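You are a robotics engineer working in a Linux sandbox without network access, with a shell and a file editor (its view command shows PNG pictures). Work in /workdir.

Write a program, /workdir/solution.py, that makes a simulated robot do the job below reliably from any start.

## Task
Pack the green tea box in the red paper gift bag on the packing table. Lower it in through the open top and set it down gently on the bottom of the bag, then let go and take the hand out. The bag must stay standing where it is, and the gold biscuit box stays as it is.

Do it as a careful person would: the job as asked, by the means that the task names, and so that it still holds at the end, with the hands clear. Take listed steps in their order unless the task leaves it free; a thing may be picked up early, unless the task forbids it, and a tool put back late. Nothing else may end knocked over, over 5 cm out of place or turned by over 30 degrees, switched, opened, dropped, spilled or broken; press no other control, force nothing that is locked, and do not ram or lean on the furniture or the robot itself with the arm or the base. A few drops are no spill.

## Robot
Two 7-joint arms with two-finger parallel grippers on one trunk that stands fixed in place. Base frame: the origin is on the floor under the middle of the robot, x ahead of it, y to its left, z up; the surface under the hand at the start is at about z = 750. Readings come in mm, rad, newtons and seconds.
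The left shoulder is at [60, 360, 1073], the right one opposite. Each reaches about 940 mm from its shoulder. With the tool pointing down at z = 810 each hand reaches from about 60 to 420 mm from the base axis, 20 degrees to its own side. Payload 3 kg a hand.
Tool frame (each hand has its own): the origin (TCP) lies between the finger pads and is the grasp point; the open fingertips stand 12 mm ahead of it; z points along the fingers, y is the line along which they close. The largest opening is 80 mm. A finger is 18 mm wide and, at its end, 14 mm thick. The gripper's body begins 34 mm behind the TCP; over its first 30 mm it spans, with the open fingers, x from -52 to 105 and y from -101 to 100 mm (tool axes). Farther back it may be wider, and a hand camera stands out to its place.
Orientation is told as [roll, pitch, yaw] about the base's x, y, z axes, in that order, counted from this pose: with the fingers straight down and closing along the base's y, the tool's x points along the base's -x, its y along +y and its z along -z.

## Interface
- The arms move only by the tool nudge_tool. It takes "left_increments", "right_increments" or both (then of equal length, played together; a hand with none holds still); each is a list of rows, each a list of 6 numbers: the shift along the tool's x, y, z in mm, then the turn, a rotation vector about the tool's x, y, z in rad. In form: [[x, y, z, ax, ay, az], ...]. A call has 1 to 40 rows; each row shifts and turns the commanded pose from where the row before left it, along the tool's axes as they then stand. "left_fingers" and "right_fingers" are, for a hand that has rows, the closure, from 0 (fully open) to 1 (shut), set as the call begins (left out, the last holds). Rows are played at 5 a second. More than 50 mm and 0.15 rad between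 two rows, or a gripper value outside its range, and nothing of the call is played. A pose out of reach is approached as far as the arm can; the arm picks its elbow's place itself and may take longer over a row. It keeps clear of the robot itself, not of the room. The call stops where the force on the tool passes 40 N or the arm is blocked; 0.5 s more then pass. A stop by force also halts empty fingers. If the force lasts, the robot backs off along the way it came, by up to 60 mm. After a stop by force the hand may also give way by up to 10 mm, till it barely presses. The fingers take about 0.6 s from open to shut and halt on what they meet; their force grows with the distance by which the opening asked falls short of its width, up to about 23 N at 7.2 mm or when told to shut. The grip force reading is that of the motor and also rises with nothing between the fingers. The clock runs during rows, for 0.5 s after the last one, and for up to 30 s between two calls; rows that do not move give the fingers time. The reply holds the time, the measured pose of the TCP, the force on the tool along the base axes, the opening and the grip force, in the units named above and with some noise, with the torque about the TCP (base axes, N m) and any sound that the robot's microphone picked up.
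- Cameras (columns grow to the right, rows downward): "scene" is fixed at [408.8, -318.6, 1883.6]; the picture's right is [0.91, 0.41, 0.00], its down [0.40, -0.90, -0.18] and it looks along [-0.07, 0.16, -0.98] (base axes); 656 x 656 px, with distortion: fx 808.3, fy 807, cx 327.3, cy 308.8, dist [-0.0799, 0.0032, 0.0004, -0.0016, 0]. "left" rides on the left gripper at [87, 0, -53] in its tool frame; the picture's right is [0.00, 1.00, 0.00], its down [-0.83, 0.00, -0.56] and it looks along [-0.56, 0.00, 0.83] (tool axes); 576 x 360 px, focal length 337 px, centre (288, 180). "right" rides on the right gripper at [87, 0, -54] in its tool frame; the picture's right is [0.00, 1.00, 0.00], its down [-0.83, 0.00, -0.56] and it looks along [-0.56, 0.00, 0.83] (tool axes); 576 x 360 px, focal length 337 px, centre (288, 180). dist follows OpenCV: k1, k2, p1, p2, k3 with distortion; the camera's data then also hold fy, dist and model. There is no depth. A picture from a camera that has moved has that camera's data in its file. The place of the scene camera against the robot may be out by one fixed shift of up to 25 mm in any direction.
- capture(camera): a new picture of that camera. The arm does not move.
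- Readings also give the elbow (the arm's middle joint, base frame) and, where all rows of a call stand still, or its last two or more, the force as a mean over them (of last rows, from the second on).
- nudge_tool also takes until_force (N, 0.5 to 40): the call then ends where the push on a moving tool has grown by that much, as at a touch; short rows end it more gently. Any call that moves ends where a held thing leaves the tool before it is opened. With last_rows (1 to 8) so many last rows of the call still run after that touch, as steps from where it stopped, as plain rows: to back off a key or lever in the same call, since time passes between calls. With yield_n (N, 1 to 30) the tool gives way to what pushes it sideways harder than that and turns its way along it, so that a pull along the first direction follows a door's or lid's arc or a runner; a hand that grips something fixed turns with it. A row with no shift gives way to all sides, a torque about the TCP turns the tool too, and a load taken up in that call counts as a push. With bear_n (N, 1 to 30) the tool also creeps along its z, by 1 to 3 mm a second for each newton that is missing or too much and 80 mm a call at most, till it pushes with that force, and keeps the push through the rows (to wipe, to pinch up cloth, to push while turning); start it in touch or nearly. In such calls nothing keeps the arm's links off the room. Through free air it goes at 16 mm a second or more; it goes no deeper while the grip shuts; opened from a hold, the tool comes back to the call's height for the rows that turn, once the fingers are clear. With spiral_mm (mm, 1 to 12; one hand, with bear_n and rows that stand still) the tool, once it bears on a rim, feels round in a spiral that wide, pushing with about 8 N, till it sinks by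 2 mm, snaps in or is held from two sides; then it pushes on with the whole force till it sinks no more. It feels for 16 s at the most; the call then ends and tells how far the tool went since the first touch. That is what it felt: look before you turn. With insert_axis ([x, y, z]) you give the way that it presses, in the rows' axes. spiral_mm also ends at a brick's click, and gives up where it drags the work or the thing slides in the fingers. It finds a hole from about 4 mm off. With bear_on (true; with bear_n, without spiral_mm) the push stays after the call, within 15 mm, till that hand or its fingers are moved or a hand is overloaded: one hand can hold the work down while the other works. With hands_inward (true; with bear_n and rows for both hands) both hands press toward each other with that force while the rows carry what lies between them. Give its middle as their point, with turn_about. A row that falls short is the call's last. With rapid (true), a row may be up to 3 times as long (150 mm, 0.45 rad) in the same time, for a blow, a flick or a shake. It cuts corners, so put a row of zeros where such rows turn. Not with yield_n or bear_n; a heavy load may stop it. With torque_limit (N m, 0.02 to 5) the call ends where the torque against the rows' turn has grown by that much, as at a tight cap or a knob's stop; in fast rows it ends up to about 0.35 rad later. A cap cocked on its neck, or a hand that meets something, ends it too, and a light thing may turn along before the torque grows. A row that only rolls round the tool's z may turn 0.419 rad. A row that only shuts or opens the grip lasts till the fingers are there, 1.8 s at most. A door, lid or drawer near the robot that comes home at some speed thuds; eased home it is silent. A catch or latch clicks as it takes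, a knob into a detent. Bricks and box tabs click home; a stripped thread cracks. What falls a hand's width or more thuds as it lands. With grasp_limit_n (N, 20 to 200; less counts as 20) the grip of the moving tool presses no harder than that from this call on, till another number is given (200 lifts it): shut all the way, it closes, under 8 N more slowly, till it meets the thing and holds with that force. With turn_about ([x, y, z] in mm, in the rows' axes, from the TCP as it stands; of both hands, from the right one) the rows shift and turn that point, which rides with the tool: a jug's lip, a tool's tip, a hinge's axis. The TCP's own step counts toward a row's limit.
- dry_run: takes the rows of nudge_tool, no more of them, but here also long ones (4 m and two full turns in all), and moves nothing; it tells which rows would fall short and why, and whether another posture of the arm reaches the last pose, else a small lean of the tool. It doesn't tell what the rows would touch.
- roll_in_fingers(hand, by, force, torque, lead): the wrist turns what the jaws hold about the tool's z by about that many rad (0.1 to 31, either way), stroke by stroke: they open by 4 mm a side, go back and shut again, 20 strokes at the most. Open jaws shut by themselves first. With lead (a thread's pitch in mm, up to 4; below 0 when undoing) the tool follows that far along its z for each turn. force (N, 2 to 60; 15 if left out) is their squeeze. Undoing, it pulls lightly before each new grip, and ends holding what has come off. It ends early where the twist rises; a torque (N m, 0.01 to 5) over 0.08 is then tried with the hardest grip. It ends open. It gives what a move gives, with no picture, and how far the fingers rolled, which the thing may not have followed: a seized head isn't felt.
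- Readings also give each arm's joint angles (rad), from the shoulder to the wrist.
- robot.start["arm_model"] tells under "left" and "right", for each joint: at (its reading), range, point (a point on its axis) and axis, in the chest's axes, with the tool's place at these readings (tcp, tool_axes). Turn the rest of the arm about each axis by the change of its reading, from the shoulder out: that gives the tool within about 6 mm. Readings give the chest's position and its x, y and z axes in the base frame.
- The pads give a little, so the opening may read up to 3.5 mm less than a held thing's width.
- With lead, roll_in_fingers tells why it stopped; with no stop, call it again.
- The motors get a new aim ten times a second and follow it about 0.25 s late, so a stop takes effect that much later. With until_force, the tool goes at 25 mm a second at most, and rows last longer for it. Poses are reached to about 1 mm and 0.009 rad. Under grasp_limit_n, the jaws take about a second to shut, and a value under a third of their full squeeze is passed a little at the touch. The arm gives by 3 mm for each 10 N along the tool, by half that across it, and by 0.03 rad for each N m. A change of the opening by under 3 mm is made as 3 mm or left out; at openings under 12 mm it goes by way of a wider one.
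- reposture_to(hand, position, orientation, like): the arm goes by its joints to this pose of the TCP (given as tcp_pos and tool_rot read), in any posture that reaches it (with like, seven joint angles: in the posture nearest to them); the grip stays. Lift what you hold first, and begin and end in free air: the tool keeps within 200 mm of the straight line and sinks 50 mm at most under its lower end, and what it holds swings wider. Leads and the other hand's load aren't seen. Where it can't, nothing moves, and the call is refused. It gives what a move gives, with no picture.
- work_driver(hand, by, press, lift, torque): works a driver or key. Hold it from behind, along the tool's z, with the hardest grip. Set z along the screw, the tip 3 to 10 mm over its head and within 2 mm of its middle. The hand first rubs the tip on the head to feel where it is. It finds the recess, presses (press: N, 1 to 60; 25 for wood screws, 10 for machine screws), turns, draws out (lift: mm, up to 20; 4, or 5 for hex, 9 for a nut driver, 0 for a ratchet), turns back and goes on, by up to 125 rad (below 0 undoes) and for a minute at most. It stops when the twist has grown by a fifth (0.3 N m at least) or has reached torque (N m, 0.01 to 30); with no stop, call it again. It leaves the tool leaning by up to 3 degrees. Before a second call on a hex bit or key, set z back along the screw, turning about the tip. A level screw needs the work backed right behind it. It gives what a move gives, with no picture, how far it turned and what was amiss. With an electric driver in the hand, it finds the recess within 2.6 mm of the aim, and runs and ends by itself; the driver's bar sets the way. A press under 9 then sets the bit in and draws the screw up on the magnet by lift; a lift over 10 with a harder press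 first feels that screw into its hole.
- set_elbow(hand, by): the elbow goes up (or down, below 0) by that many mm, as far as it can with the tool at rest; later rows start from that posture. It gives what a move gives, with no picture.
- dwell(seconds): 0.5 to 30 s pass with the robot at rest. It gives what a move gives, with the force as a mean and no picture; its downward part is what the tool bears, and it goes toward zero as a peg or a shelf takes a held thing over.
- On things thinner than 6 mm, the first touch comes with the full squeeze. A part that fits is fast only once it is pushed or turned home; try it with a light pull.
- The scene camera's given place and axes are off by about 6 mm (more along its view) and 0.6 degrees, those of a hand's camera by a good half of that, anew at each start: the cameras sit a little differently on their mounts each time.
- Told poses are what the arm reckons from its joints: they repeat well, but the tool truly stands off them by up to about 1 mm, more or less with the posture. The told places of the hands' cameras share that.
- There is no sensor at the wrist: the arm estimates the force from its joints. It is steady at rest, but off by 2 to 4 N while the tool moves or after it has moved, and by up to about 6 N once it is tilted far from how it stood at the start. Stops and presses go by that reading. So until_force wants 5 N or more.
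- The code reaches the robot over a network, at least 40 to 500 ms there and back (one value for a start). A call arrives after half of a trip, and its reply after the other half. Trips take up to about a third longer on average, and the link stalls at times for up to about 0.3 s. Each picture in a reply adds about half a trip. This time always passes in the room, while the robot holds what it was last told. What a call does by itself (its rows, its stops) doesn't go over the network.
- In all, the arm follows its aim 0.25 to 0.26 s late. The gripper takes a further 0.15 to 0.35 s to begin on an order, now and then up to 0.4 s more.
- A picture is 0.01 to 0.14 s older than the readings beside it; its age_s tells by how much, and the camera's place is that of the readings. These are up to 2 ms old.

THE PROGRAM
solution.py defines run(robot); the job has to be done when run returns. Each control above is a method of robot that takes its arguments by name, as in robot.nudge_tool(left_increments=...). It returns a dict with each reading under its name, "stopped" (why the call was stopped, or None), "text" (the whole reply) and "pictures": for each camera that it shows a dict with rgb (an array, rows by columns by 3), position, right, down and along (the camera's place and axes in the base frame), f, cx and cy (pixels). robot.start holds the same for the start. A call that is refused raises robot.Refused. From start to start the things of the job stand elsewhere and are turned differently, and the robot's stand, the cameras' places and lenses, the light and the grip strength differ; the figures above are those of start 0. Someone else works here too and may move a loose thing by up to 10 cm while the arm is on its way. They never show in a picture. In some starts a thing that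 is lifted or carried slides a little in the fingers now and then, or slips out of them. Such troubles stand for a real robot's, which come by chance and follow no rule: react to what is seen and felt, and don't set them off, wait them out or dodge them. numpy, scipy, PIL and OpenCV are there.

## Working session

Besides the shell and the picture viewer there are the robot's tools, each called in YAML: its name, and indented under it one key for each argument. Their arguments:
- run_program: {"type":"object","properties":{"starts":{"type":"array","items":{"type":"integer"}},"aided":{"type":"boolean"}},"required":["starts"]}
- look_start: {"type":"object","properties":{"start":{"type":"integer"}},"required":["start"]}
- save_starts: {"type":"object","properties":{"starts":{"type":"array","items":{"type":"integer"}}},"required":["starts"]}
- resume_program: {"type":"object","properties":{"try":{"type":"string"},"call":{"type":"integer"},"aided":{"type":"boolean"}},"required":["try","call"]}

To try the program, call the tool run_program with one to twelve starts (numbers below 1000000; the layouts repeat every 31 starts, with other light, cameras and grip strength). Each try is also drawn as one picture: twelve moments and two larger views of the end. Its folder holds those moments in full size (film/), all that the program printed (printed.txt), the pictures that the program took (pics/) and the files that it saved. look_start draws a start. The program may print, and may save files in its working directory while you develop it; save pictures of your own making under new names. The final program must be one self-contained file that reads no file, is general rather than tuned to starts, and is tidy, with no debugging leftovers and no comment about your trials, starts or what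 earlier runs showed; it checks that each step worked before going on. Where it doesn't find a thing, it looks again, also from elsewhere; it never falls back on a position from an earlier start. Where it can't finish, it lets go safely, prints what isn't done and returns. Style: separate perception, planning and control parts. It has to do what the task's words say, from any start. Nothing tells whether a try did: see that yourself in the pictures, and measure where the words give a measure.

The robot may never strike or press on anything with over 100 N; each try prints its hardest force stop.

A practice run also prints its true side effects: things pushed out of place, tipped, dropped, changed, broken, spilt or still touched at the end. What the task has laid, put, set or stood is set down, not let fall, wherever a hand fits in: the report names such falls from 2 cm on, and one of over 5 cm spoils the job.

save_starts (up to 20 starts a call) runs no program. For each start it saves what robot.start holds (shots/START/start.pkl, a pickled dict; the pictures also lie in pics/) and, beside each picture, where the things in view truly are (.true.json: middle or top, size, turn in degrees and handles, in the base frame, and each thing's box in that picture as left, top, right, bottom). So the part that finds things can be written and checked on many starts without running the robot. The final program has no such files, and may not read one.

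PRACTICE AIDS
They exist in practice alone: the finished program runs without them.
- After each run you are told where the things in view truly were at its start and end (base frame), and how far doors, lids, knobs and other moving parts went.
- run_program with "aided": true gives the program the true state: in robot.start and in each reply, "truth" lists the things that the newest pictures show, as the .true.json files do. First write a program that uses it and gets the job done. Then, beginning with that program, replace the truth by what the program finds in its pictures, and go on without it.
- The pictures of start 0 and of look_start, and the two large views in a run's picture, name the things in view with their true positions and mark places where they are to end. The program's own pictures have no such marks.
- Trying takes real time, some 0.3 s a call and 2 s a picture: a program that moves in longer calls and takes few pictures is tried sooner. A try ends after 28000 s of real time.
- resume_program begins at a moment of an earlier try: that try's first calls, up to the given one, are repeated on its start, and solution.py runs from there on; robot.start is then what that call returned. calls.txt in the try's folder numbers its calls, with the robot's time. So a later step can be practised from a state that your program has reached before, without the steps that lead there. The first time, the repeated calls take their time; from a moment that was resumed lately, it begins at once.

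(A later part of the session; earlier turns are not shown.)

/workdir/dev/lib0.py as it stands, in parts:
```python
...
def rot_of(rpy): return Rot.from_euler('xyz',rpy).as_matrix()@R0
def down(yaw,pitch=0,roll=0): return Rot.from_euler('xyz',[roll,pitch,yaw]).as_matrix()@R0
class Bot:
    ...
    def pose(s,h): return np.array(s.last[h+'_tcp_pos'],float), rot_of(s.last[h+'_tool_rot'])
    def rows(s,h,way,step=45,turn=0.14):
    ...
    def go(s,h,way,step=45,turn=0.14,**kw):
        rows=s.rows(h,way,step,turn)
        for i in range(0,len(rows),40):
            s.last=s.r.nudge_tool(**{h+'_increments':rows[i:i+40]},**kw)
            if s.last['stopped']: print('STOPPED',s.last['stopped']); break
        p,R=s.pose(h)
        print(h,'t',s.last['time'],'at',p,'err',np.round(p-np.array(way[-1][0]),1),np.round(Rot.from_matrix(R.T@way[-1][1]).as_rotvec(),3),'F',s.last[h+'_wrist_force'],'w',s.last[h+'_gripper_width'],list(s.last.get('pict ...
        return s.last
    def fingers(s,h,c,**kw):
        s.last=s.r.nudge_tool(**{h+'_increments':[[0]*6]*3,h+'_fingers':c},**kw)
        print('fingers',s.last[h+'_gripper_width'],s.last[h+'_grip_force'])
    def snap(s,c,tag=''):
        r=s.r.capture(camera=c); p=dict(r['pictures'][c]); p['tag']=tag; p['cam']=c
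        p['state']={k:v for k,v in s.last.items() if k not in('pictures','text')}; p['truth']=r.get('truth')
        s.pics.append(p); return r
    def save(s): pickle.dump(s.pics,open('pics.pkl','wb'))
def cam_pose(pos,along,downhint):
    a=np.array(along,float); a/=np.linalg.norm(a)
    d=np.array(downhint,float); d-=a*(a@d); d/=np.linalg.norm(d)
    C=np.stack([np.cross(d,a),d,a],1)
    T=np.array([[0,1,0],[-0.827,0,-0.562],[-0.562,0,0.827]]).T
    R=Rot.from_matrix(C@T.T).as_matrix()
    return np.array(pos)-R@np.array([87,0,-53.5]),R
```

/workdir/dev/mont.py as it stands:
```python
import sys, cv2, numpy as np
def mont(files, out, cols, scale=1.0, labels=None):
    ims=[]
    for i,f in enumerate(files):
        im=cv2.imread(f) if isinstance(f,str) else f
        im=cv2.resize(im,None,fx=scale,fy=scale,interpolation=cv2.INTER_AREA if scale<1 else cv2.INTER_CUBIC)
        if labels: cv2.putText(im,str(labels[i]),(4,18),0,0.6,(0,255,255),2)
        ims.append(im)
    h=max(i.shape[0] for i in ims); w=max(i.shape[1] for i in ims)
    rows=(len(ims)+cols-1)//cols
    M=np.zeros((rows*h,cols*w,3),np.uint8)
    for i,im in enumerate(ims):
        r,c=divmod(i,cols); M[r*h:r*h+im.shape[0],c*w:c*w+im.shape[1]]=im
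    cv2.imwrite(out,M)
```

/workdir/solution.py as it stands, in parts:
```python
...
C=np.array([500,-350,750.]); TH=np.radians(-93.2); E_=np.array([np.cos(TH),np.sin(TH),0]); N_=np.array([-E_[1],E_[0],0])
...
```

View /workdir/dev/m.png

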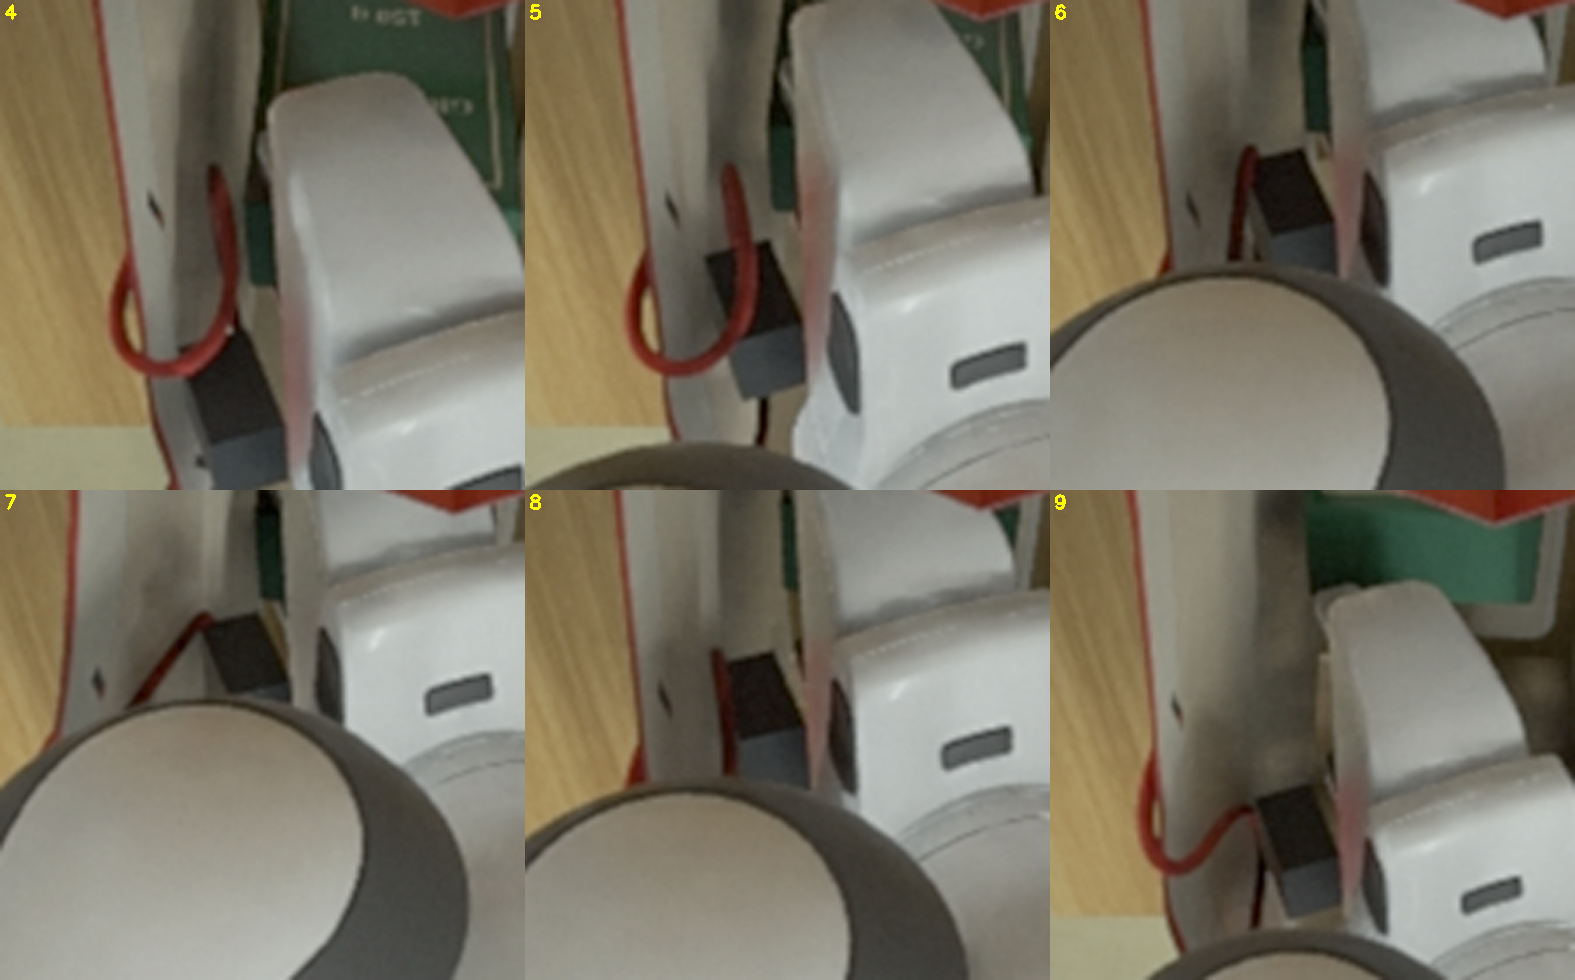

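```bash
cd /workdir; cat dev/lib0.py > solution.py; cat >> solution.py <<'E'
def lean(az,th):
    return down(az+np.pi)@Rot.from_rotvec([0,-th,0]).as_matrix()
def get(r,name): return [t for t in r['truth'] if t['name']==name][0]
def run(robot):
    b=Bot(robot); T=np.radians(22)
    import builtins; pr=builtins.print
    G=lean(-np.pi/2,T); g=np.array([333,-70+28,871.])
    b.go('left',[((450,150,1300),down(-np.pi/2)),cam_pose((500,100,1350),(0,-1,-0.8),(0,-1,1))])
    b.go('right',[(g+[0,0,330],G),(g+[0,0,60],G)]); b.go('right',[(g,G)],step=15); b.fingers('right',1.0)
    b.go('right',[(g+[0,0,350],G),((470,-350,1220),lean(0,T))],step=30,turn=.1)
    b.go('left',[cam_pose((500,-40,1230),(0,-1,-0.8),(0,-1,1))])
    for e0,psi in [(58,0),(55,10),(48,10),(62,10),(50,16),(-55,-10),(-58,0)]:
        r=b.snap('left'); c=np.array(get(r,'red gift bag')['corners']); C=c.mean(0); C[2]=750; d=(c[2]+c[3]-c[0]-c[1]); d[2]=0; E_=d/np.linalg.norm(d); N_=np.array([-E_[1],E_[0],0])
        B=lambda e,n,z: C+e*E_+n*N_+np.array([0,0,z])
        b0=np.array(get(r,'red gift bag')['centre']); c0=np.array(get(r,'red cord')['centre'])
        L=lean(np.arctan2(N_[1],N_[0])+np.radians(psi),T)
        pr('== e0',e0,'psi',psi,C,E_)
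        for n,z in [(-28,470),(-28,310),(-51,292),(-51,268),(-39,248),(-39,225),(-43,180),(-43,140),(-43,124),(-43,180),(-43,250),(-46,300),(-28,470)]:
            builtins.print=lambda *a:None
            b.go('right',[(B(e0,n,z),L)],step=10 if 100<z<320 and b.pose('right')[0][2]<1070 else 30); builtins.print=pr
            r=b.snap('left',(e0,psi,z)) if z in(248,225,124) else b.last
            d1=np.array(get(r,'red gift bag')['centre'])-b0; d2=np.array(get(r,'red cord')['centre'])-c0
            pr(z,'bag',np.round([d1@E_,d1@N_,d1[2]]).astype(int),'cord',np.round([d2@E_,d2@N_,d2[2]]).astype(int),'Fz',b.last['right_wrist_force'][2],'tilt',get(r,'tea box')['tilt'])
    b.save()
E
```

```text
(no output)
```

run_program:
  starts: [0]
  aided: true

```text
start 0: the program ran to its end; ended at 155 s after 125 calls; force stops 0; side effects: gift is still touched; picture: runs/007_start0/film.png
truly, at the start (base frame, mm): tea box middle [333.0, -70.0, 815.0], turned -90.0 degrees; red gift bag middle [501.0, -350.0, 883.0]; red cord middle [437.0, -346.0, 1009.0]
truly, at the end (base frame, mm): tea box middle [504.0, -293.0, 1164.0], turned -3.0 degrees; red gift bag middle [503.0, -351.0, 883.0]; red cord middle [437.0, -348.0, 1010.0]
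 tilt 1
248 bag [0 1 0] cord [ 1 -1 -1] Fz -1.8 tilt 0
225 bag [0 1 0] cord [ 1 -3 -1] Fz 0.1 tilt 1
180 bag [0 0 0] cord [ 0 -7 -1] Fz -0.4 tilt 1
140 bag [0 1 0] cord [ 0 -7 -1] Fz -0.9 tilt 0
124 bag [0 1 0] cord [  0 -10  -2] Fz -0.2 tilt 0
180 bag [0 0 0] cord [ 1 -8 -1] Fz -2.2 tilt 1
250 bag [0 1 0] cord [ 1 -2  0] Fz -1.7 tilt 1
300 bag [0 0 0] cord [ 4 -5  3] Fz -1.4 tilt 1
470 bag [0 0 0] cord [ 1  1 -1] Fz -1.1 tilt 0
== e0 50 psi 16 [ 501.75 -351.    750.  ] [-0.04578527 -0.9989513   0.        ]
470 bag [0 0 0] cord [0 0 0] Fz -0.9 tilt 1
310 bag [0 0 0] cord [ 0 -1  0] Fz -0.8 tilt 0
292 bag [ 0 -1  0] cord [  0 -12  -1] Fz -2.0 tilt 0
268 bag [ 0 -1  0] cord [  0 -12  -1] Fz -1.0 tilt 1
248 bag [0 1 0] cord [-2 -6 -1] Fz -1.9 tilt 1
225 bag [0 1 0] cord [ 0 -7 -1] Fz -1.4 tilt 1
180 bag [0 0 0] cord [ 0 -9  0] Fz -0.5 tilt 1
140 bag [0 0 0] cord [ -1 -10   0] Fz -0.5 tilt 0
124 bag [0 0 0] cord [  0 -15  -1] Fz -1.2 tilt 1
180 bag [0 0 0] cord [ 0 -9  1] Fz -1.6 tilt 1
250 bag [0 0 0] cord [ -1 -10   1] Fz -2.1 tilt 1
300 bag [0 0 0] cord [ 0 -8  1] Fz -2.7 tilt 1
470 bag [0 0 0] cord [ 0 -1  0] Fz -2.1 tilt 1
== e0 -55 psi -10 [ 501.75 -351.    750.  ] [-0.0430157 -0.9990744  0.       ]
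470 bag [0 0 0] cord [0 0 0] Fz -0.7 tilt 1
310 bag [0 0 0] cord [0 0 0] Fz -1.4 tilt 0
292 bag [0 0 0] cord [ 2 -7 -1] Fz -1.8 tilt 0
268 bag [0 0 0] cord [ 1 -6 -1] Fz -3.0 tilt 1
248 bag [0 1 0] cord [ 2 -1  0] Fz -0.3 tilt 1
225 bag [0 2 0] cord [ 1 -2  0] Fz -2.2 tilt 1
180 bag [0 1 0] cord [ 0 -5  0] Fz -1.4 tilt 1
140 bag [0 1 0] cord [ 0 -7  0] Fz -0.6 tilt 1
124 bag [0 1 0] cord [ 0 -7  0] Fz -0.5 tilt 0
180 bag [0 1 0] cord [ 0 -5  0] Fz -1.4 tilt 1
250 bag [0 1 0] cord [ 0 -5  1] Fz -2.6 tilt 0
300 bag [0 0 0] cord [ 1 -3  4] Fz -1.2 tilt 1
470 bag [0 0 0] cord [0 0 3] Fz -1.6 tilt 1
== e0 -58 psi 0 [ 502. -351.  750.] [-0.04440061 -0.99901381  0.        ]
470 bag [0 0 0] cord [0 0 0] Fz -1.8 tilt 1
310 bag [0 0 0] cord [0 0 0] Fz -0.6 tilt 1
292 bag [0 0 0] cord [ 1 -5 -1] Fz -2.4 tilt 1
268 bag [0 0 0] cord [ 2 -4 -3] Fz 0.4 tilt 1
248 bag [0 2 0] cord [ 3  0 -2] Fz -0.5 tilt 1
225 bag [0 2 0] cord [ 1  0 -2] Fz -1.8 tilt 1
180 bag [0 1 0] cord [ 0 -4 -2] Fz 0.1 tilt 1
140 bag [0 1 0] cord [ 0 -7 -2] Fz -1.8 tilt 1
124 bag [0 2 0] cord [ 0 -7 -2] Fz -0.6 tilt 1
180 bag [0 2 0] cord [ 0 -4 -2] Fz -0.9 tilt 1
250 bag [0 2 0] cord [ 2  0 -2] Fz -1.1 tilt 1
300 bag [0 1 0] cord [ 1 -1  0] Fz -1.8 tilt 1
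470 bag [0 1 0] cord [ 0  0 -2] Fz -2.7 tilt 1
```

```bash
cd /workdir; grep -A13 '^==' runs/007_start0/printed.txt | head -56 | awk '/^==/{print;next}{printf "%s | ", $0} /^470/{c++; if(c%2==0)print ""}' | sed 's/bag //g; s/cord //g; s/tilt [0-9]//g; s/  */ /g'; python3 -c "
import sys,pickle; sys.path.insert(0,'dev')
from mont import *
P=pickle.load(open('runs/007_start0/pics.pkl','rb'))
L=[p for p in P if p['tag'] and p['tag'][2]!=225]
f=lambda im:(255*(im/255.)**0.7).astype('uint8')
mont([f(p['rgb'][40:320,130:430,::-1].copy()) for p in L],'dev/m.png',6,1.0,[p['tag'] for p in L])
"
```

```text
== e0 58 psi 0 [ 500. -350. 750.] [-0.05547002 -0.99846035 0. ]
470 [0 0 0] [0 0 0] Fz -1.7 | 310 [0 0 0] [0 0 0] Fz 0.1 | 292 [ 0 -1 0] [-2 -7 -1] Fz -2.7 | 268 [ 0 -1 0] [-2 -5 -1] Fz -1.6 | 248 [0 1 0] [-2 -1 0] Fz -0.7 | 225 [0 1 0] [ 0 -2 0] Fz -1.5 | 180 [0 0 0] [ 0 -7 0] Fz -1.0 | 140 [0 1 0] [ 0 -7 0] Fz -0.5 | 124 [1 1 0] [ 0 -6 0] Fz -2.3 | 180 [1 1 0] [ 1 -8 0] Fz -2.2 | 250 [1 1 0] [ 1 -4 1] Fz -2.3 | 300 [1 1 0] [ 0 -2 2] Fz -2.5 | 470 [1 1 0] [1 0 1] Fz -2.1 | 
== e0 55 psi 10 [ 501. -350.75 750. ] [-0.04723512 -0.9988838 0. ]
470 [0 0 0] [0 0 0] Fz -2.0 | 310 [0 0 0] [0 0 0] Fz 0.9 | 292 [ 0 -1 0] [-2 -8 -1] Fz -1.5 | 268 [ 0 -1 0] [-1 -7 -2] Fz -0.7 | 248 [0 1 0] [-1 -2 -1] Fz -2.2 | 225 [0 1 0] [ 0 -3 -1] Fz -0.7 | 180 [0 0 0] [ 0 -7 -1] Fz -1.1 | 140 [0 0 0] [ 0 -8 -1] Fz -1.4 | 124 [0 1 0] [ 0 -9 -1] Fz -1.7 | 180 [0 0 0] [ 0 -7 -1] Fz -1.8 | 250 [0 0 0] [ 1 -6 -1] Fz -1.9 | 300 [0 0 0] [ 0 -5 3] Fz -2.4 | 470 [0 0 0] [1 0 0] Fz -1.4 | 
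== e0 48 psi 10 [ 501.25 -350.75 750. ] [-0.04584881 -0.99894839 0. ]
470 [0 0 0] [0 0 0] Fz -1.2 | 310 [0 0 0] [0 0 0] Fz -0.4 | 292 [ 0 -1 0] [ -1 -10 -1] Fz -2.0 | 268 [ 0 -1 0] [ -1 -10 -1] Fz -1.8 | 248 [0 1 0] [-1 -3 0] Fz -2.2 | 225 [0 1 0] [-2 -5 -1] Fz -1.0 | 180 [0 0 0] [-3 -7 -1] Fz -1.2 | 140 [0 0 0] [-1 -8 0] Fz -0.6 | 124 [0 1 0] [-1 -9 -1] Fz -1.5 | 180 [0 0 0] [-3 -7 0] Fz -2.2 | 250 [0 0 0] [-2 -5 -1] Fz -2.3 | 300 [ 0 -1 0] [-2 -6 -1] Fz -2.2 | 470 [0 0 0] [-1 0 0] Fz -1.7 | 
== e0 62 psi 10 [ 501.25 -350.75 750. ] [-0.04584881 -0.99894839 0. ]
470 [0 0 0] [0 0 0] Fz -2.4 | 310 [0 0 0] [0 0 0] Fz -0.8 | 292 [ 0 -1 0] [ 0 -8 -2] Fz -0.6 | 268 [ 0 -1 0] [ 1 -7 -2] Fz -1.0 | 248 [0 1 0] [ 1 -1 -1] Fz -1.8 | 225 [0 1 0] [ 1 -3 -1] Fz 0.1 | 180 [0 0 0] [ 0 -7 -1] Fz -0.4 | 140 [0 1 0] [ 0 -7 -1] Fz -0.9 | 124 [0 1 0] [ 0 -10 -2] Fz -0.2 | 180 [0 0 0] [ 1 -8 -1] Fz -2.2 | 250 [0 1 0] [ 1 -2 0] Fz -1.7 | 300 [0 0 0] [ 4 -5 3] Fz -1.4 | 470 [0 0 0] [ 1 1 -1] Fz -1.1 | 
```

View /workdir/dev/m.png

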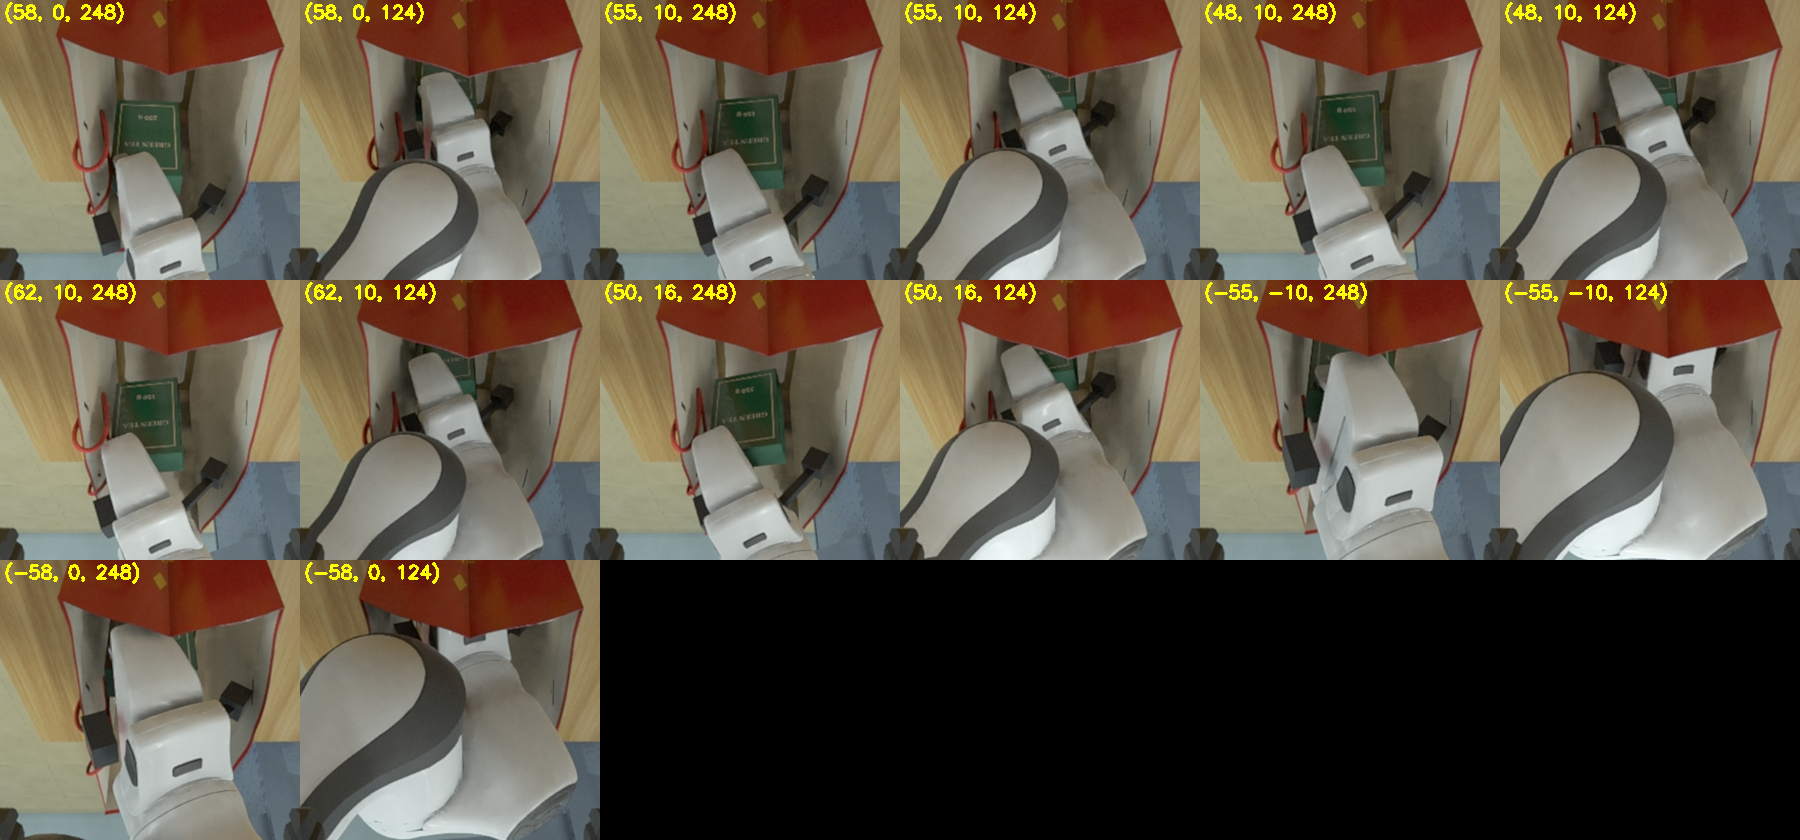

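```bash
cd /workdir; python3 - <<'E'
import pickle,numpy as np,sys
sys.path.insert(0,'dev')
from lib0 import *
A=[]
for i in range(40):
    d=pickle.load(open(f'shots/{i}/start.pkl','rb'))
    for h in('left','right'):
        p=d['pictures'][h]; R=rot_of(d[h+'_tool_rot']); t=np.array(d[h+'_tcp_pos'])
        A.append([*(R.T@(p['position']-t)),*(R.T@p['along']),*(R.T@p['right']),p['f'],p['cx'],p['cy'],'dist' in p, p['rgb'].shape[1]])
A=np.array(A); np.set_printoptions(precision=3,suppress=True,linewidth=200); print(A.mean(0)); print(A.std(0)); print(A.min(0)); print(A.max(0))
print(set((tuple(pickle.load(open(f'shots/{i}/start.pkl','rb'))['left_tool_rot'][:2])) for i in range(5)))
P=pickle.load(open('runs/003_start0/pics.pkl','rb'))
for p in P[:3]: print(p['truth'])
E
python3 -c "
import sys; sys.path.insert(0,'dev')
from mont import *
import glob
f=sorted(glob.glob('runs/006_start0/film/*'))
print(cv2.imread(f[0]).shape)
mont([f[0],f[3],f[7],f[11]],'dev/m.png',2,1.0)
"
```

```text
[ 86.477   0.011 -54.201  -0.562  -0.      0.827  -0.      1.     -0.    336.9   288.    180.      0.    576.   ]
[0.578 0.559 0.448 0.001 0.001 0.001 0.001 0.    0.001 0.    0.    0.    0.    0.   ]
[ 85.5    -1.2   -55.     -0.565  -0.003   0.825  -0.002   1.     -0.003 336.9   288.    180.      0.    576.   ]
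[ 87.7     1.386 -53.426  -0.56    0.003   0.828   0.002   1.      0.002 336.9   288.    180.      0.    576.   ]
{(0.0, 0.002), (-0.004, -0.004), (0.0, 0.0)}
[{'name': 'tea box', 'centre': [333.0, -70.0, 815.0], 'size': [90.0, 45.0, 130.0], 'yaw': -90.0, 'tilt': 0, 'foot_top_z': [750.0, 880.0]}, {'name': 'red gift bag', 'centre': [501.0, -350.0, 883.0], 'corners': [[580.0, -174.0, 750.0], [440.0, -166.0, 750.0], [420.0, -526.0, 750.0], [560.0, -534.0, 750.0]], 'top_z': 1051.0}, {'name': 'red cord', 'centre': [437.0, -346.0, 1009.0], 'corners': [[432.0, -286.0, 1015.0], [427.0, -289.0, 1031.0], [421.0, -402.0, 1031.0], [426.0, -406.0, 1015.0]], 'top_z': 1053.0}]
[{'name': 'tea box', 'centre': [333.0, -70.0, 815.0], 'size': [90.0, 45.0, 130.0], 'yaw': -90.0, 'tilt': 0, 'foot_top_z': [750.0, 880.0]}, {'name': 'red gift bag', 'centre': [501.0, -350.0, 883.0], 'corners': [[580.0, -174.0, 750.0], [440.0, -166.0, 750.0], [420.0, -526.0, 750.0], [560.0, -534.0, 750.0]], 'top_z': 1051.0}, {'name': 'red cord', 'centre': [437.0, -346.0, 1009.0], 'corners': [[432.0, -286.0, 1015.0], [427.0, -289.0, 1031.0], [421.0, -402.0, 1031.0], [426.0, -406.0, 1015.0]], 'top_z': 1053.0}]
[{'name': 'tea box', 'centre': [333.0, -70.0, 815.0], 'size': [90.0, 45.0, 130.0], 'yaw': -90.0, 'tilt': 0, 'foot_top_z': [750.0, 880.0]}, {'name': 'red gift bag', 'centre': [501.0, -350.0, 883.0], 'corners': [[580.0, -174.0, 750.0], [440.0, -166.0, 750.0], [420.0, -526.0, 750.0], [560.0, -534.0, 750.0]], 'top_z': 1051.0}, {'name': 'red cord', 'centre': [437.0, -346.0, 1009.0], 'corners': [[432.0, -286.0, 1015.0], [427.0, -289.0, 1031.0], [421.0, -402.0, 1031.0], [426.0, -406.0, 1015.0]], 'top_z': 1053.0}]
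(400, 640, 3)
```

View /workdir/runs/006_start0/film.png

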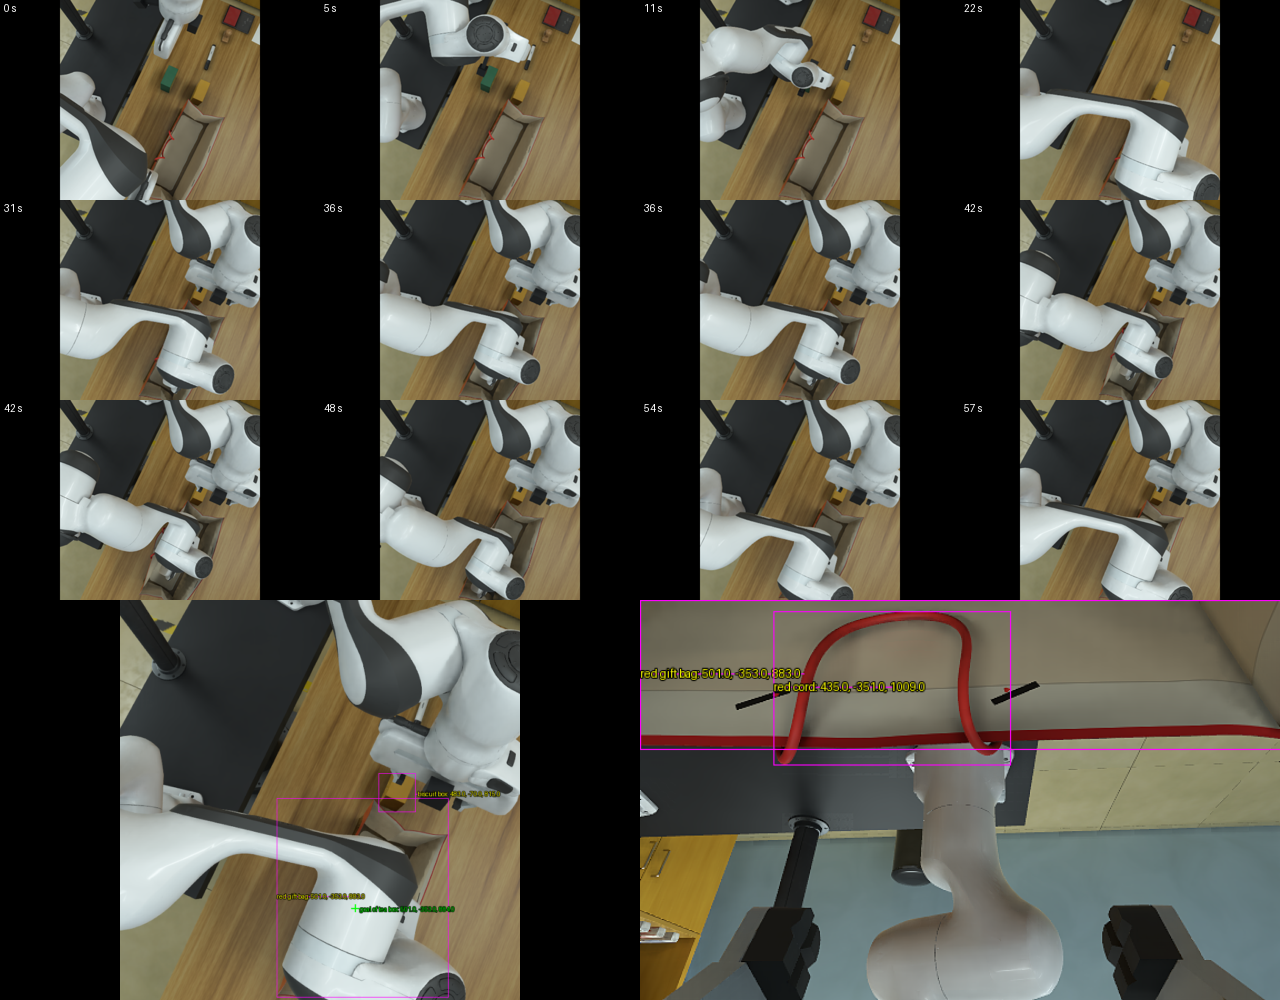

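```bash
cd /workdir; cat dev/lib0.py > solution.py; cat >> solution.py <<'E'
def run(robot):
    b=Bot(robot)
    b.go('right',[((400,50,1350),down(-np.pi/2))])
    b.go('right',[cam_pose((400,100,1400),(0,-1,-0.3),(0,0,1))]); b.snap('right')
    b.go('right',[cam_pose((600,100,1400),(0,-1,-0.3),(0,0,1))]); b.snap('right')
    b.go('left',[((400,600,1350),down(np.pi/2))])
    b.go('left',[cam_pose((400,600,1400),(0,1,-0.3),(0,0,1))]); b.snap('left')
    b.go('left',[cam_pose((600,600,1400),(0,1,-0.3),(0,0,1))]); r=b.snap('left')
    b.go('left',[cam_pose((500,600,1400),(0,0,-1),(0,1,0))]); r=b.snap('left')
    print(r['truth'])
    b.save()
E
```

```text
(no output)
```

run_program:
  starts: [28]
  aided: true

```text
start 28: the program ran to its end; ended at 21 s after 12 calls; force stops 0; side effects: none; picture: runs/008_start28/film.png
truly, at the start (base frame, mm): tea box middle [538.0, 642.0, 815.0], turned -83.0 degrees; red gift bag middle [501.0, 250.0, 883.0]; red cord middle [437.0, 254.0, 1009.0]; red cord middle [582.0, 245.0, 928.0]
truly, at the end (base frame, mm): tea box middle [538.0, 642.0, 815.0], turned -83.0 degrees; red gift bag middle [501.0, 250.0, 883.0]; red cord middle [437.0, 254.0, 1009.0]
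right t 5.8 at [ 399.6   49.5 1350.3] err [-0.4 -0.5  0.3] [ 0.004  0.    -0.001] F [1.2, 0.3, -1.8] w 79.9 []
right t 7.5 at [ 400.6   20.  1386.1] err [  0.6  21.3 -27.3] [ 0.002 -0.291  0.006] F [1.6, 0.4, -0.3] w 79.9 []
right t 9.1 at [ 401.4   18.9 1386.2] err [-198.6   20.2  -27.2] [-0.001 -0.291  0.006] F [1.3, 1.6, -0.3] w 79.9 []
left t 12.8 at [ 399.6  600.  1349.2] err [-0.4  0.  -0.8] [-0.002  0.003  0.004] F [1.5, 0.7, -0.6] w 79.9 []
left t 14.8 at [ 400.5  701.7 1413.7] err [0.5 0.4 0.3] [-0.002 -0.005  0.002] F [0.3, 1.4, -0.7] w 79.9 []
left t 17.2 at [ 600.4  700.2 1411.9] err [ 0.4 -1.1 -1.5] [-0.002  0.002 -0.006] F [0.5, 0.4, -1.1] w 79.9 []
left t 20.7 at [ 500.   642.1 1308.3] err [0.  0.2 1.4] [-0.004 -0.    -0.001] F [-0.3, 1.9, 0.1] w 79.9 []
[{'name': 'tea box', 'centre': [538.0, 642.0, 815.0], 'size': [90.0, 45.0, 130.0], 'yaw': -83.0, 'tilt': 0, 'foot_top_z': [750.0, 880.0]}, {'name': 'red gift bag', 'centre': [501.0, 250.0, 883.0], 'corners': [[580.0, 426.0, 750.0], [440.0, 434.0, 750.0], [420.0, 74.0, 750.0], [560.0, 66.0, 750.0]], 'top_z': 1051.0}, {'name': 'red cord', 'centre': [437.0, 254.0, 1009.0], 'corners': [[432.0, 314.0, 1015.0], [427.0, 311.0, 1031.0], [421.0, 198.0, 1031.0], [426.0, 194.0, 1015.0]], 'top_z': 1053.0}]
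```

```bash
cd /workdir; python3 -c "
import sys,pickle; sys.path.insert(0,'dev')
from mont import *
P=pickle.load(open('runs/008_start28/pics.pkl','rb'))
mont([p['rgb'][:,:,::-1].copy() for p in P[:4]],'dev/m.png',2,1.0)
"
```

```text
(no output)
```

View /workdir/dev/m.png

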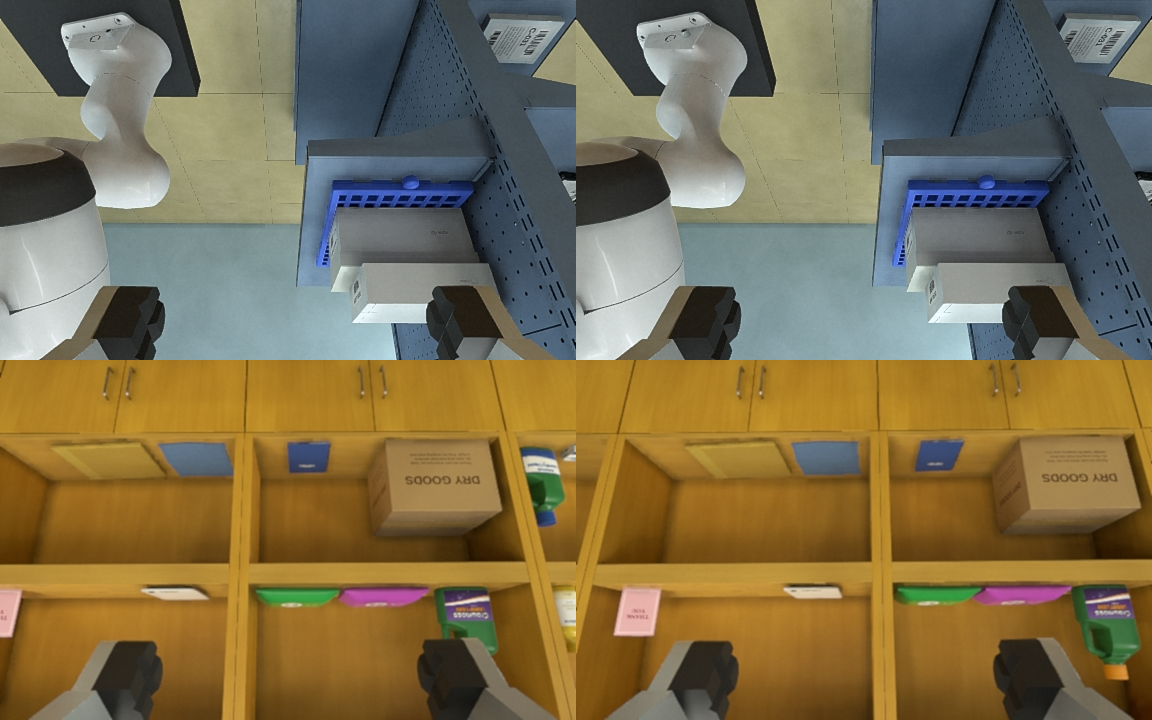

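```bash
cd /workdir; python3 - <<'E'
import pickle,numpy as np
A=pickle.load(open('runs/003_start0/pics.pkl','rb'))[7]
B=dict(pickle.load(open('runs/008_start28/pics.pkl','rb'))[0]); B['position']=B['position']-[0,600,0]
def ray(p,u,v):
    d=p['right']*(u-p['cx'])/p['f']+p['down']*(v-p['cy'])/p['f']+p['along']; return p['position'],d/np.linalg.norm(d)
def tri(obs):
    M0=np.zeros((3,3));b=np.zeros(3)
    for p,u,v in obs:
        o,d=ray(p,u,v); M=np.eye(3)-np.outer(d,d); M0+=M;b+=M@o
    x=np.linalg.solve(M0,b); return x.round(),[np.linalg.norm(np.cross(x-ray(*o)[0],ray(*o)[1])).round() for o in obs]
print(tri([(A,289,73.7),(B,309,140)]))
print(tri([(A,355,96),(B,411,182)]))
E
cat runs/008_start28/calls.txt | head -3
```

```text
(array([  441., -1014.,   951.]), [np.float64(3.0), np.float64(3.0)])
(array([  664., -1086.,  1006.]), [np.float64(1.0), np.float64(1.0)])
1 5.8 s nudge_tool
2 7.5 s nudge_tool
3 7.8 s capture
```

look_start:
  start: 1

```text
time: 0.0
left_tcp_pos: [465.9, 321.3, 1278.2]
left_tool_rot: [0.0, 0.0, 0.0]
left_wrist_force: [0.0, 0.0, 0.0]
left_torque: [0.0, 0.0, 0.0]
left_gripper_width: 80.0
left_grip_force: 0.0
left_joint angles: [0.023, -0.449, 0.054, 1.993, 0.024, 1.595, 0.072]
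left_elbow: [-2.9, 357.1, 1394.1]
right_tcp_pos: [498.2, -154.9, 1294.0]
right_tool_rot: [0.0, 0.0, 0.0]
right_wrist_force: [0.0, 0.0, 0.0]
right_torque: [0.0, 0.0, 0.0]
right_gripper_width: 80.0
right_grip_force: 0.1
right_joint angles: [0.298, -0.206, 0.12, 1.724, 0.024, 1.623, 0.417]
right_elbow: [72.1, -345.9, 1399.1]
chest position: [-0.0, 0.1, 1073.0]
chest axes: [[1.0, 0.0, 0.0], [0.0, 1.0, 0.0], [0.0, 0.0, 1.0]]
pictures: runs/009_start1/pics/000_scene.png, runs/009_start1/pics/000_right.png, runs/009_start1/pics/000_left.png
```

```bash
cd /workdir; cat > dev/col.py <<'E'
import pickle,numpy as np,cv2,json,sys
sys.path.insert(0,'dev')
from mont import mont
# log-chroma scatter of all the pictures, split by true regions
def proj(p,X):
    d=X-p['position']; z=d@p['along']; x=d@p['right']/z; y=d@p['down']/z
    if 'dist' in p:
        k1,k2,p1,p2,k3=p['dist']; r=x*x+y*y; s=1+k1*r+k2*r*r; x,y=x*s+2*p1*x*y+p2*(r+2*x*x),y*s+p1*(r+2*y*y)+2*p2*x*y
    return np.stack([p['cx']+p['f']*x,p['cy']+p.get('fy',p['f'])*y],-1)
H=np.zeros((400,500)); rows=[]
tiles=[]
for i in range(40):
    d=pickle.load(open(f'shots/{i}/start.pkl','rb'))
    for c,p in d['pictures'].items():
        im=cv2.GaussianBlur(p['rgb'].astype('float32'),(0,0),0.8)+4
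        a=np.log(im[...,0]/im[...,1]); b=np.log(im[...,2]/im[...,1])
        h,_,_=np.histogram2d(b.ravel(),a.ravel(),bins=(400,500),range=((-2,1),(-1.5,2.25))); H+=h
        if c=='left' and i<12:
            tiles.append(np.hstack([cv2.applyColorMap(np.clip((a+.8)/2.4*255,0,255).astype('uint8'),cv2.COLORMAP_TURBO),cv2.applyColorMap(np.clip((b+1.6)/2*255,0,255).astype('uint8'),cv2.COLORMAP_TURBO)]))
I=cv2.applyColorMap(np.clip(np.log1p(H)/np.log1p(H.max())*255,0,255).astype('uint8'),cv2.COLORMAP_INFERNO); I=cv2.resize(I,None,fx=2,fy=2)
for x in np.arange(-1.5,2.25,.25): X=int((x+1.5)/3.75*1000); cv2.line(I,(X,0),(X,800),(60,60,60)); cv2.putText(I,f'{x:.2f}',(X,12),0,.4,(255,255,255))
for y in np.arange(-2,1,.25): Y=int((y+2)/3*800); cv2.line(I,(0,Y),(1000,Y),(60,60,60)); cv2.putText(I,f'{y:.2f}',(0,Y),0,.4,(255,255,255))
cv2.imwrite('dev/m.png',I)
mont(tiles[:8],'dev/m2.png',2,0.7)
E
python3 dev/col.py
```

```text
(no output)
```

View /workdir/dev/m.png

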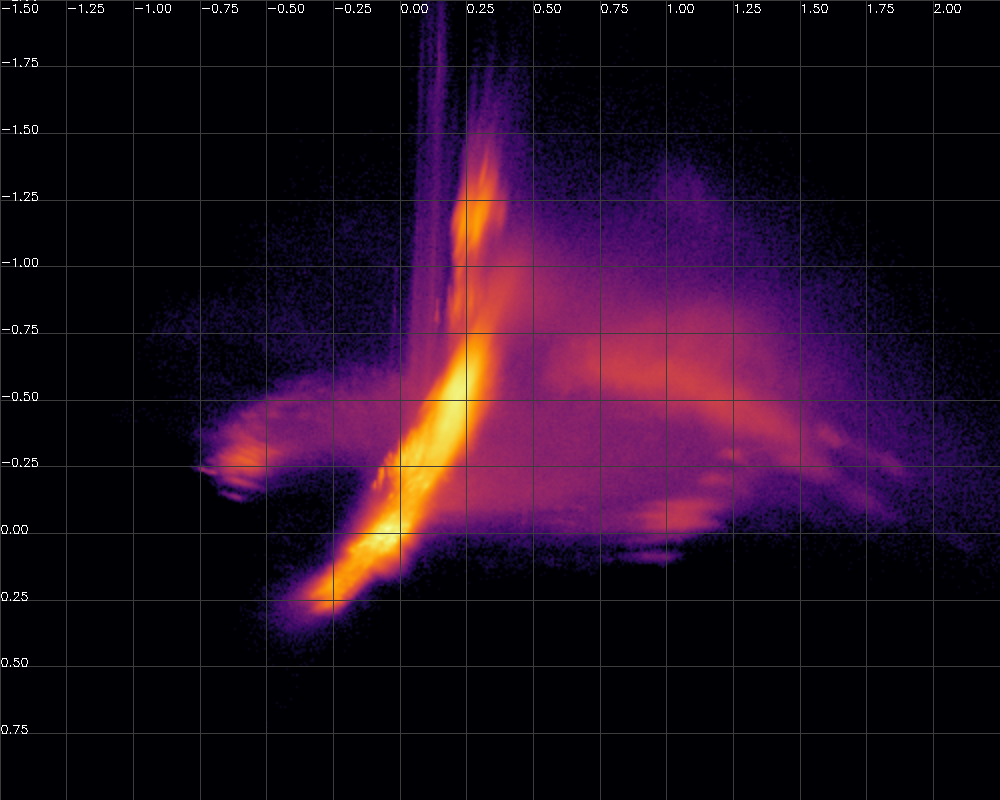

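View /workdir/dev/m2.png

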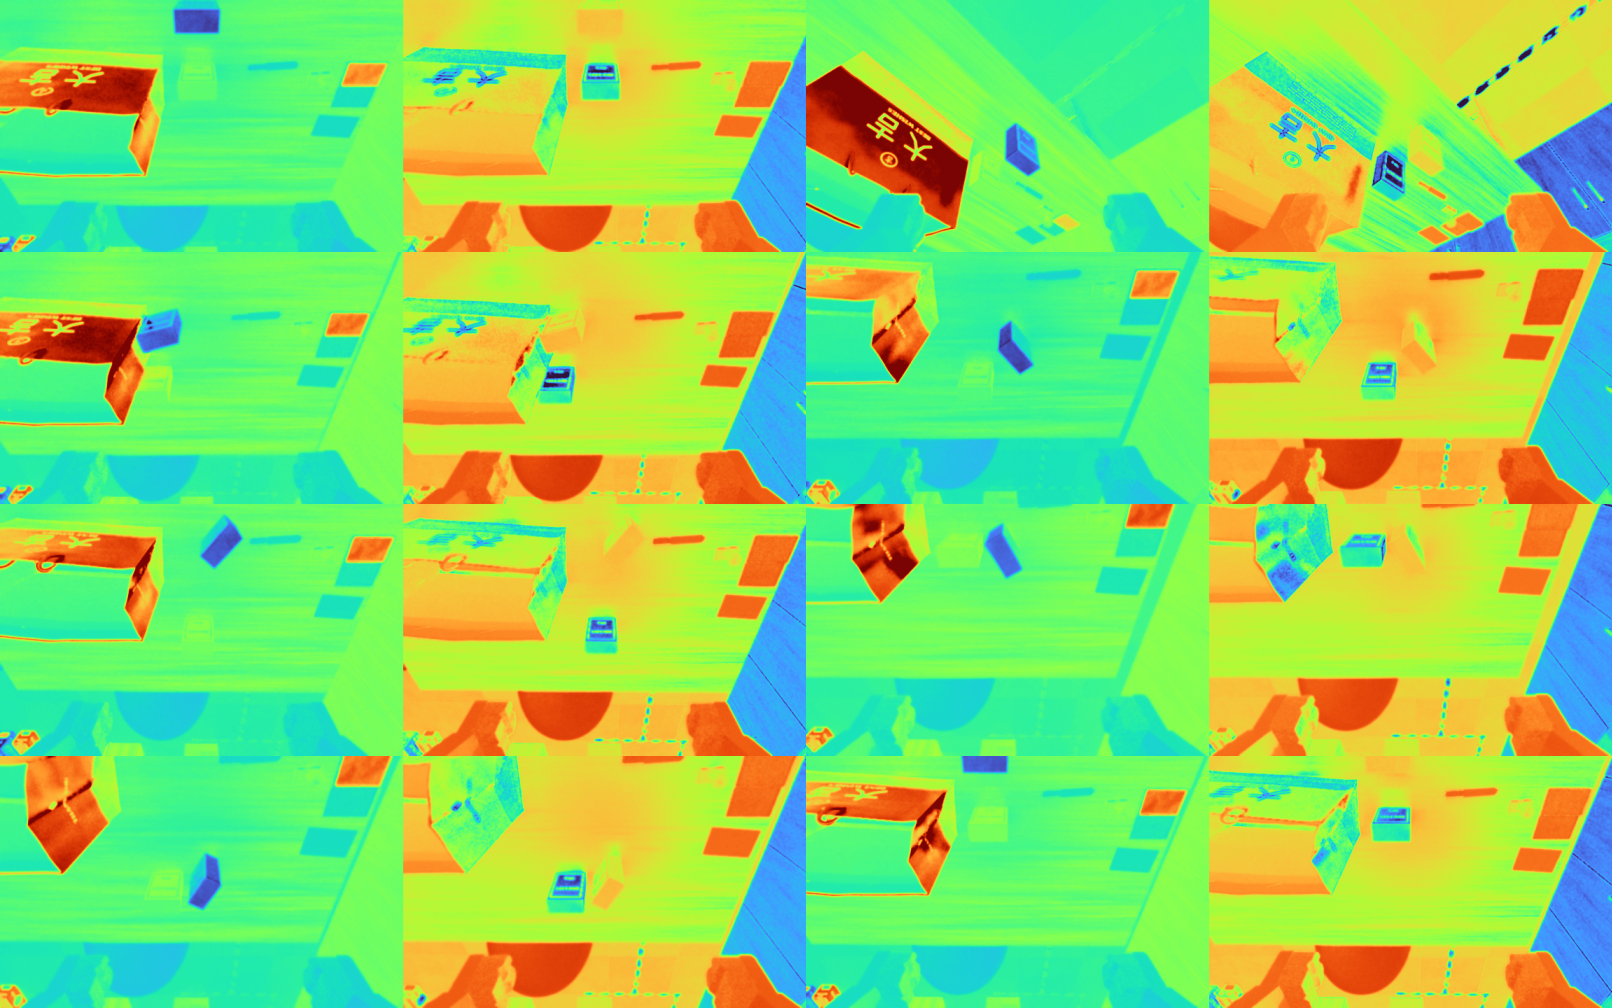

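```bash
cd /workdir; cat dev/lib0.py > solution.py; cat >> solution.py <<'E'
def lean(az,th):
    return down(az+np.pi)@Rot.from_rotvec([0,-th,0]).as_matrix()
def run(robot):
    b=Bot(robot); log=[]; T=np.radians(22)
    def go(h,p,R):
        q0=b.last[h+'_joint angles']; P0=b.pose(h)
        d=robot.dry_run(**{h+'_increments':b.rows(h,[(p,R)])})['text']
        b.go(h,[(p,R)]); log.append((h,q0,P0,(np.array(p,float),R),b.last[h+'_joint angles'],b.pose(h),b.last[h+'_elbow']))
        print('   dry:',d[:400]); t=b.last['text']; print('   txt:',[l for l in t.split('\n') if not l.startswith(('left_','right_','chest','time'))], b.last[h+'_joint angles'])
    go('right',(350,-250,1350),down(0))
    go('left',(600,300,1250),down(0))
    go('left',(600,300,1250),down(-np.pi/2))
    go('left',(673,30,1200),lean(np.radians(-48-90),0))
    go('left',(673,30,1200),lean(np.radians(-48),0))
    go('left',(673,30,1200),lean(np.radians(-48),T))
    go('left',(400,200,1200),lean(np.radians(-48),T))
    go('left',(400,500,1200),lean(np.radians(0),T))
    go('left',(400,500,1200),lean(np.radians(60),T))
    go('left',(400,500,1200),lean(np.radians(110),T))
    go('left',(400,500,950),lean(np.radians(0),T))
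    go('left',(400,500,1300),lean(np.radians(-100),T))
    go('left',(400,500,1300),down(0))
    go('right',(500,0,1200),lean(np.radians(150),T))
    go('right',(500,0,1200),lean(np.radians(60),T))
    go('right',(450,0,1200),lean(np.radians(0),T))
    go('right',(450,0,1200),lean(np.radians(-40),T))
    go('right',(450,-100,1300),lean(np.radians(100),0))
    go('right',(450,-100,1300),down(0))
    pickle.dump((robot.start['arm_model'],log),open('log.pkl','wb'))
E
```

```text
(no output)
```

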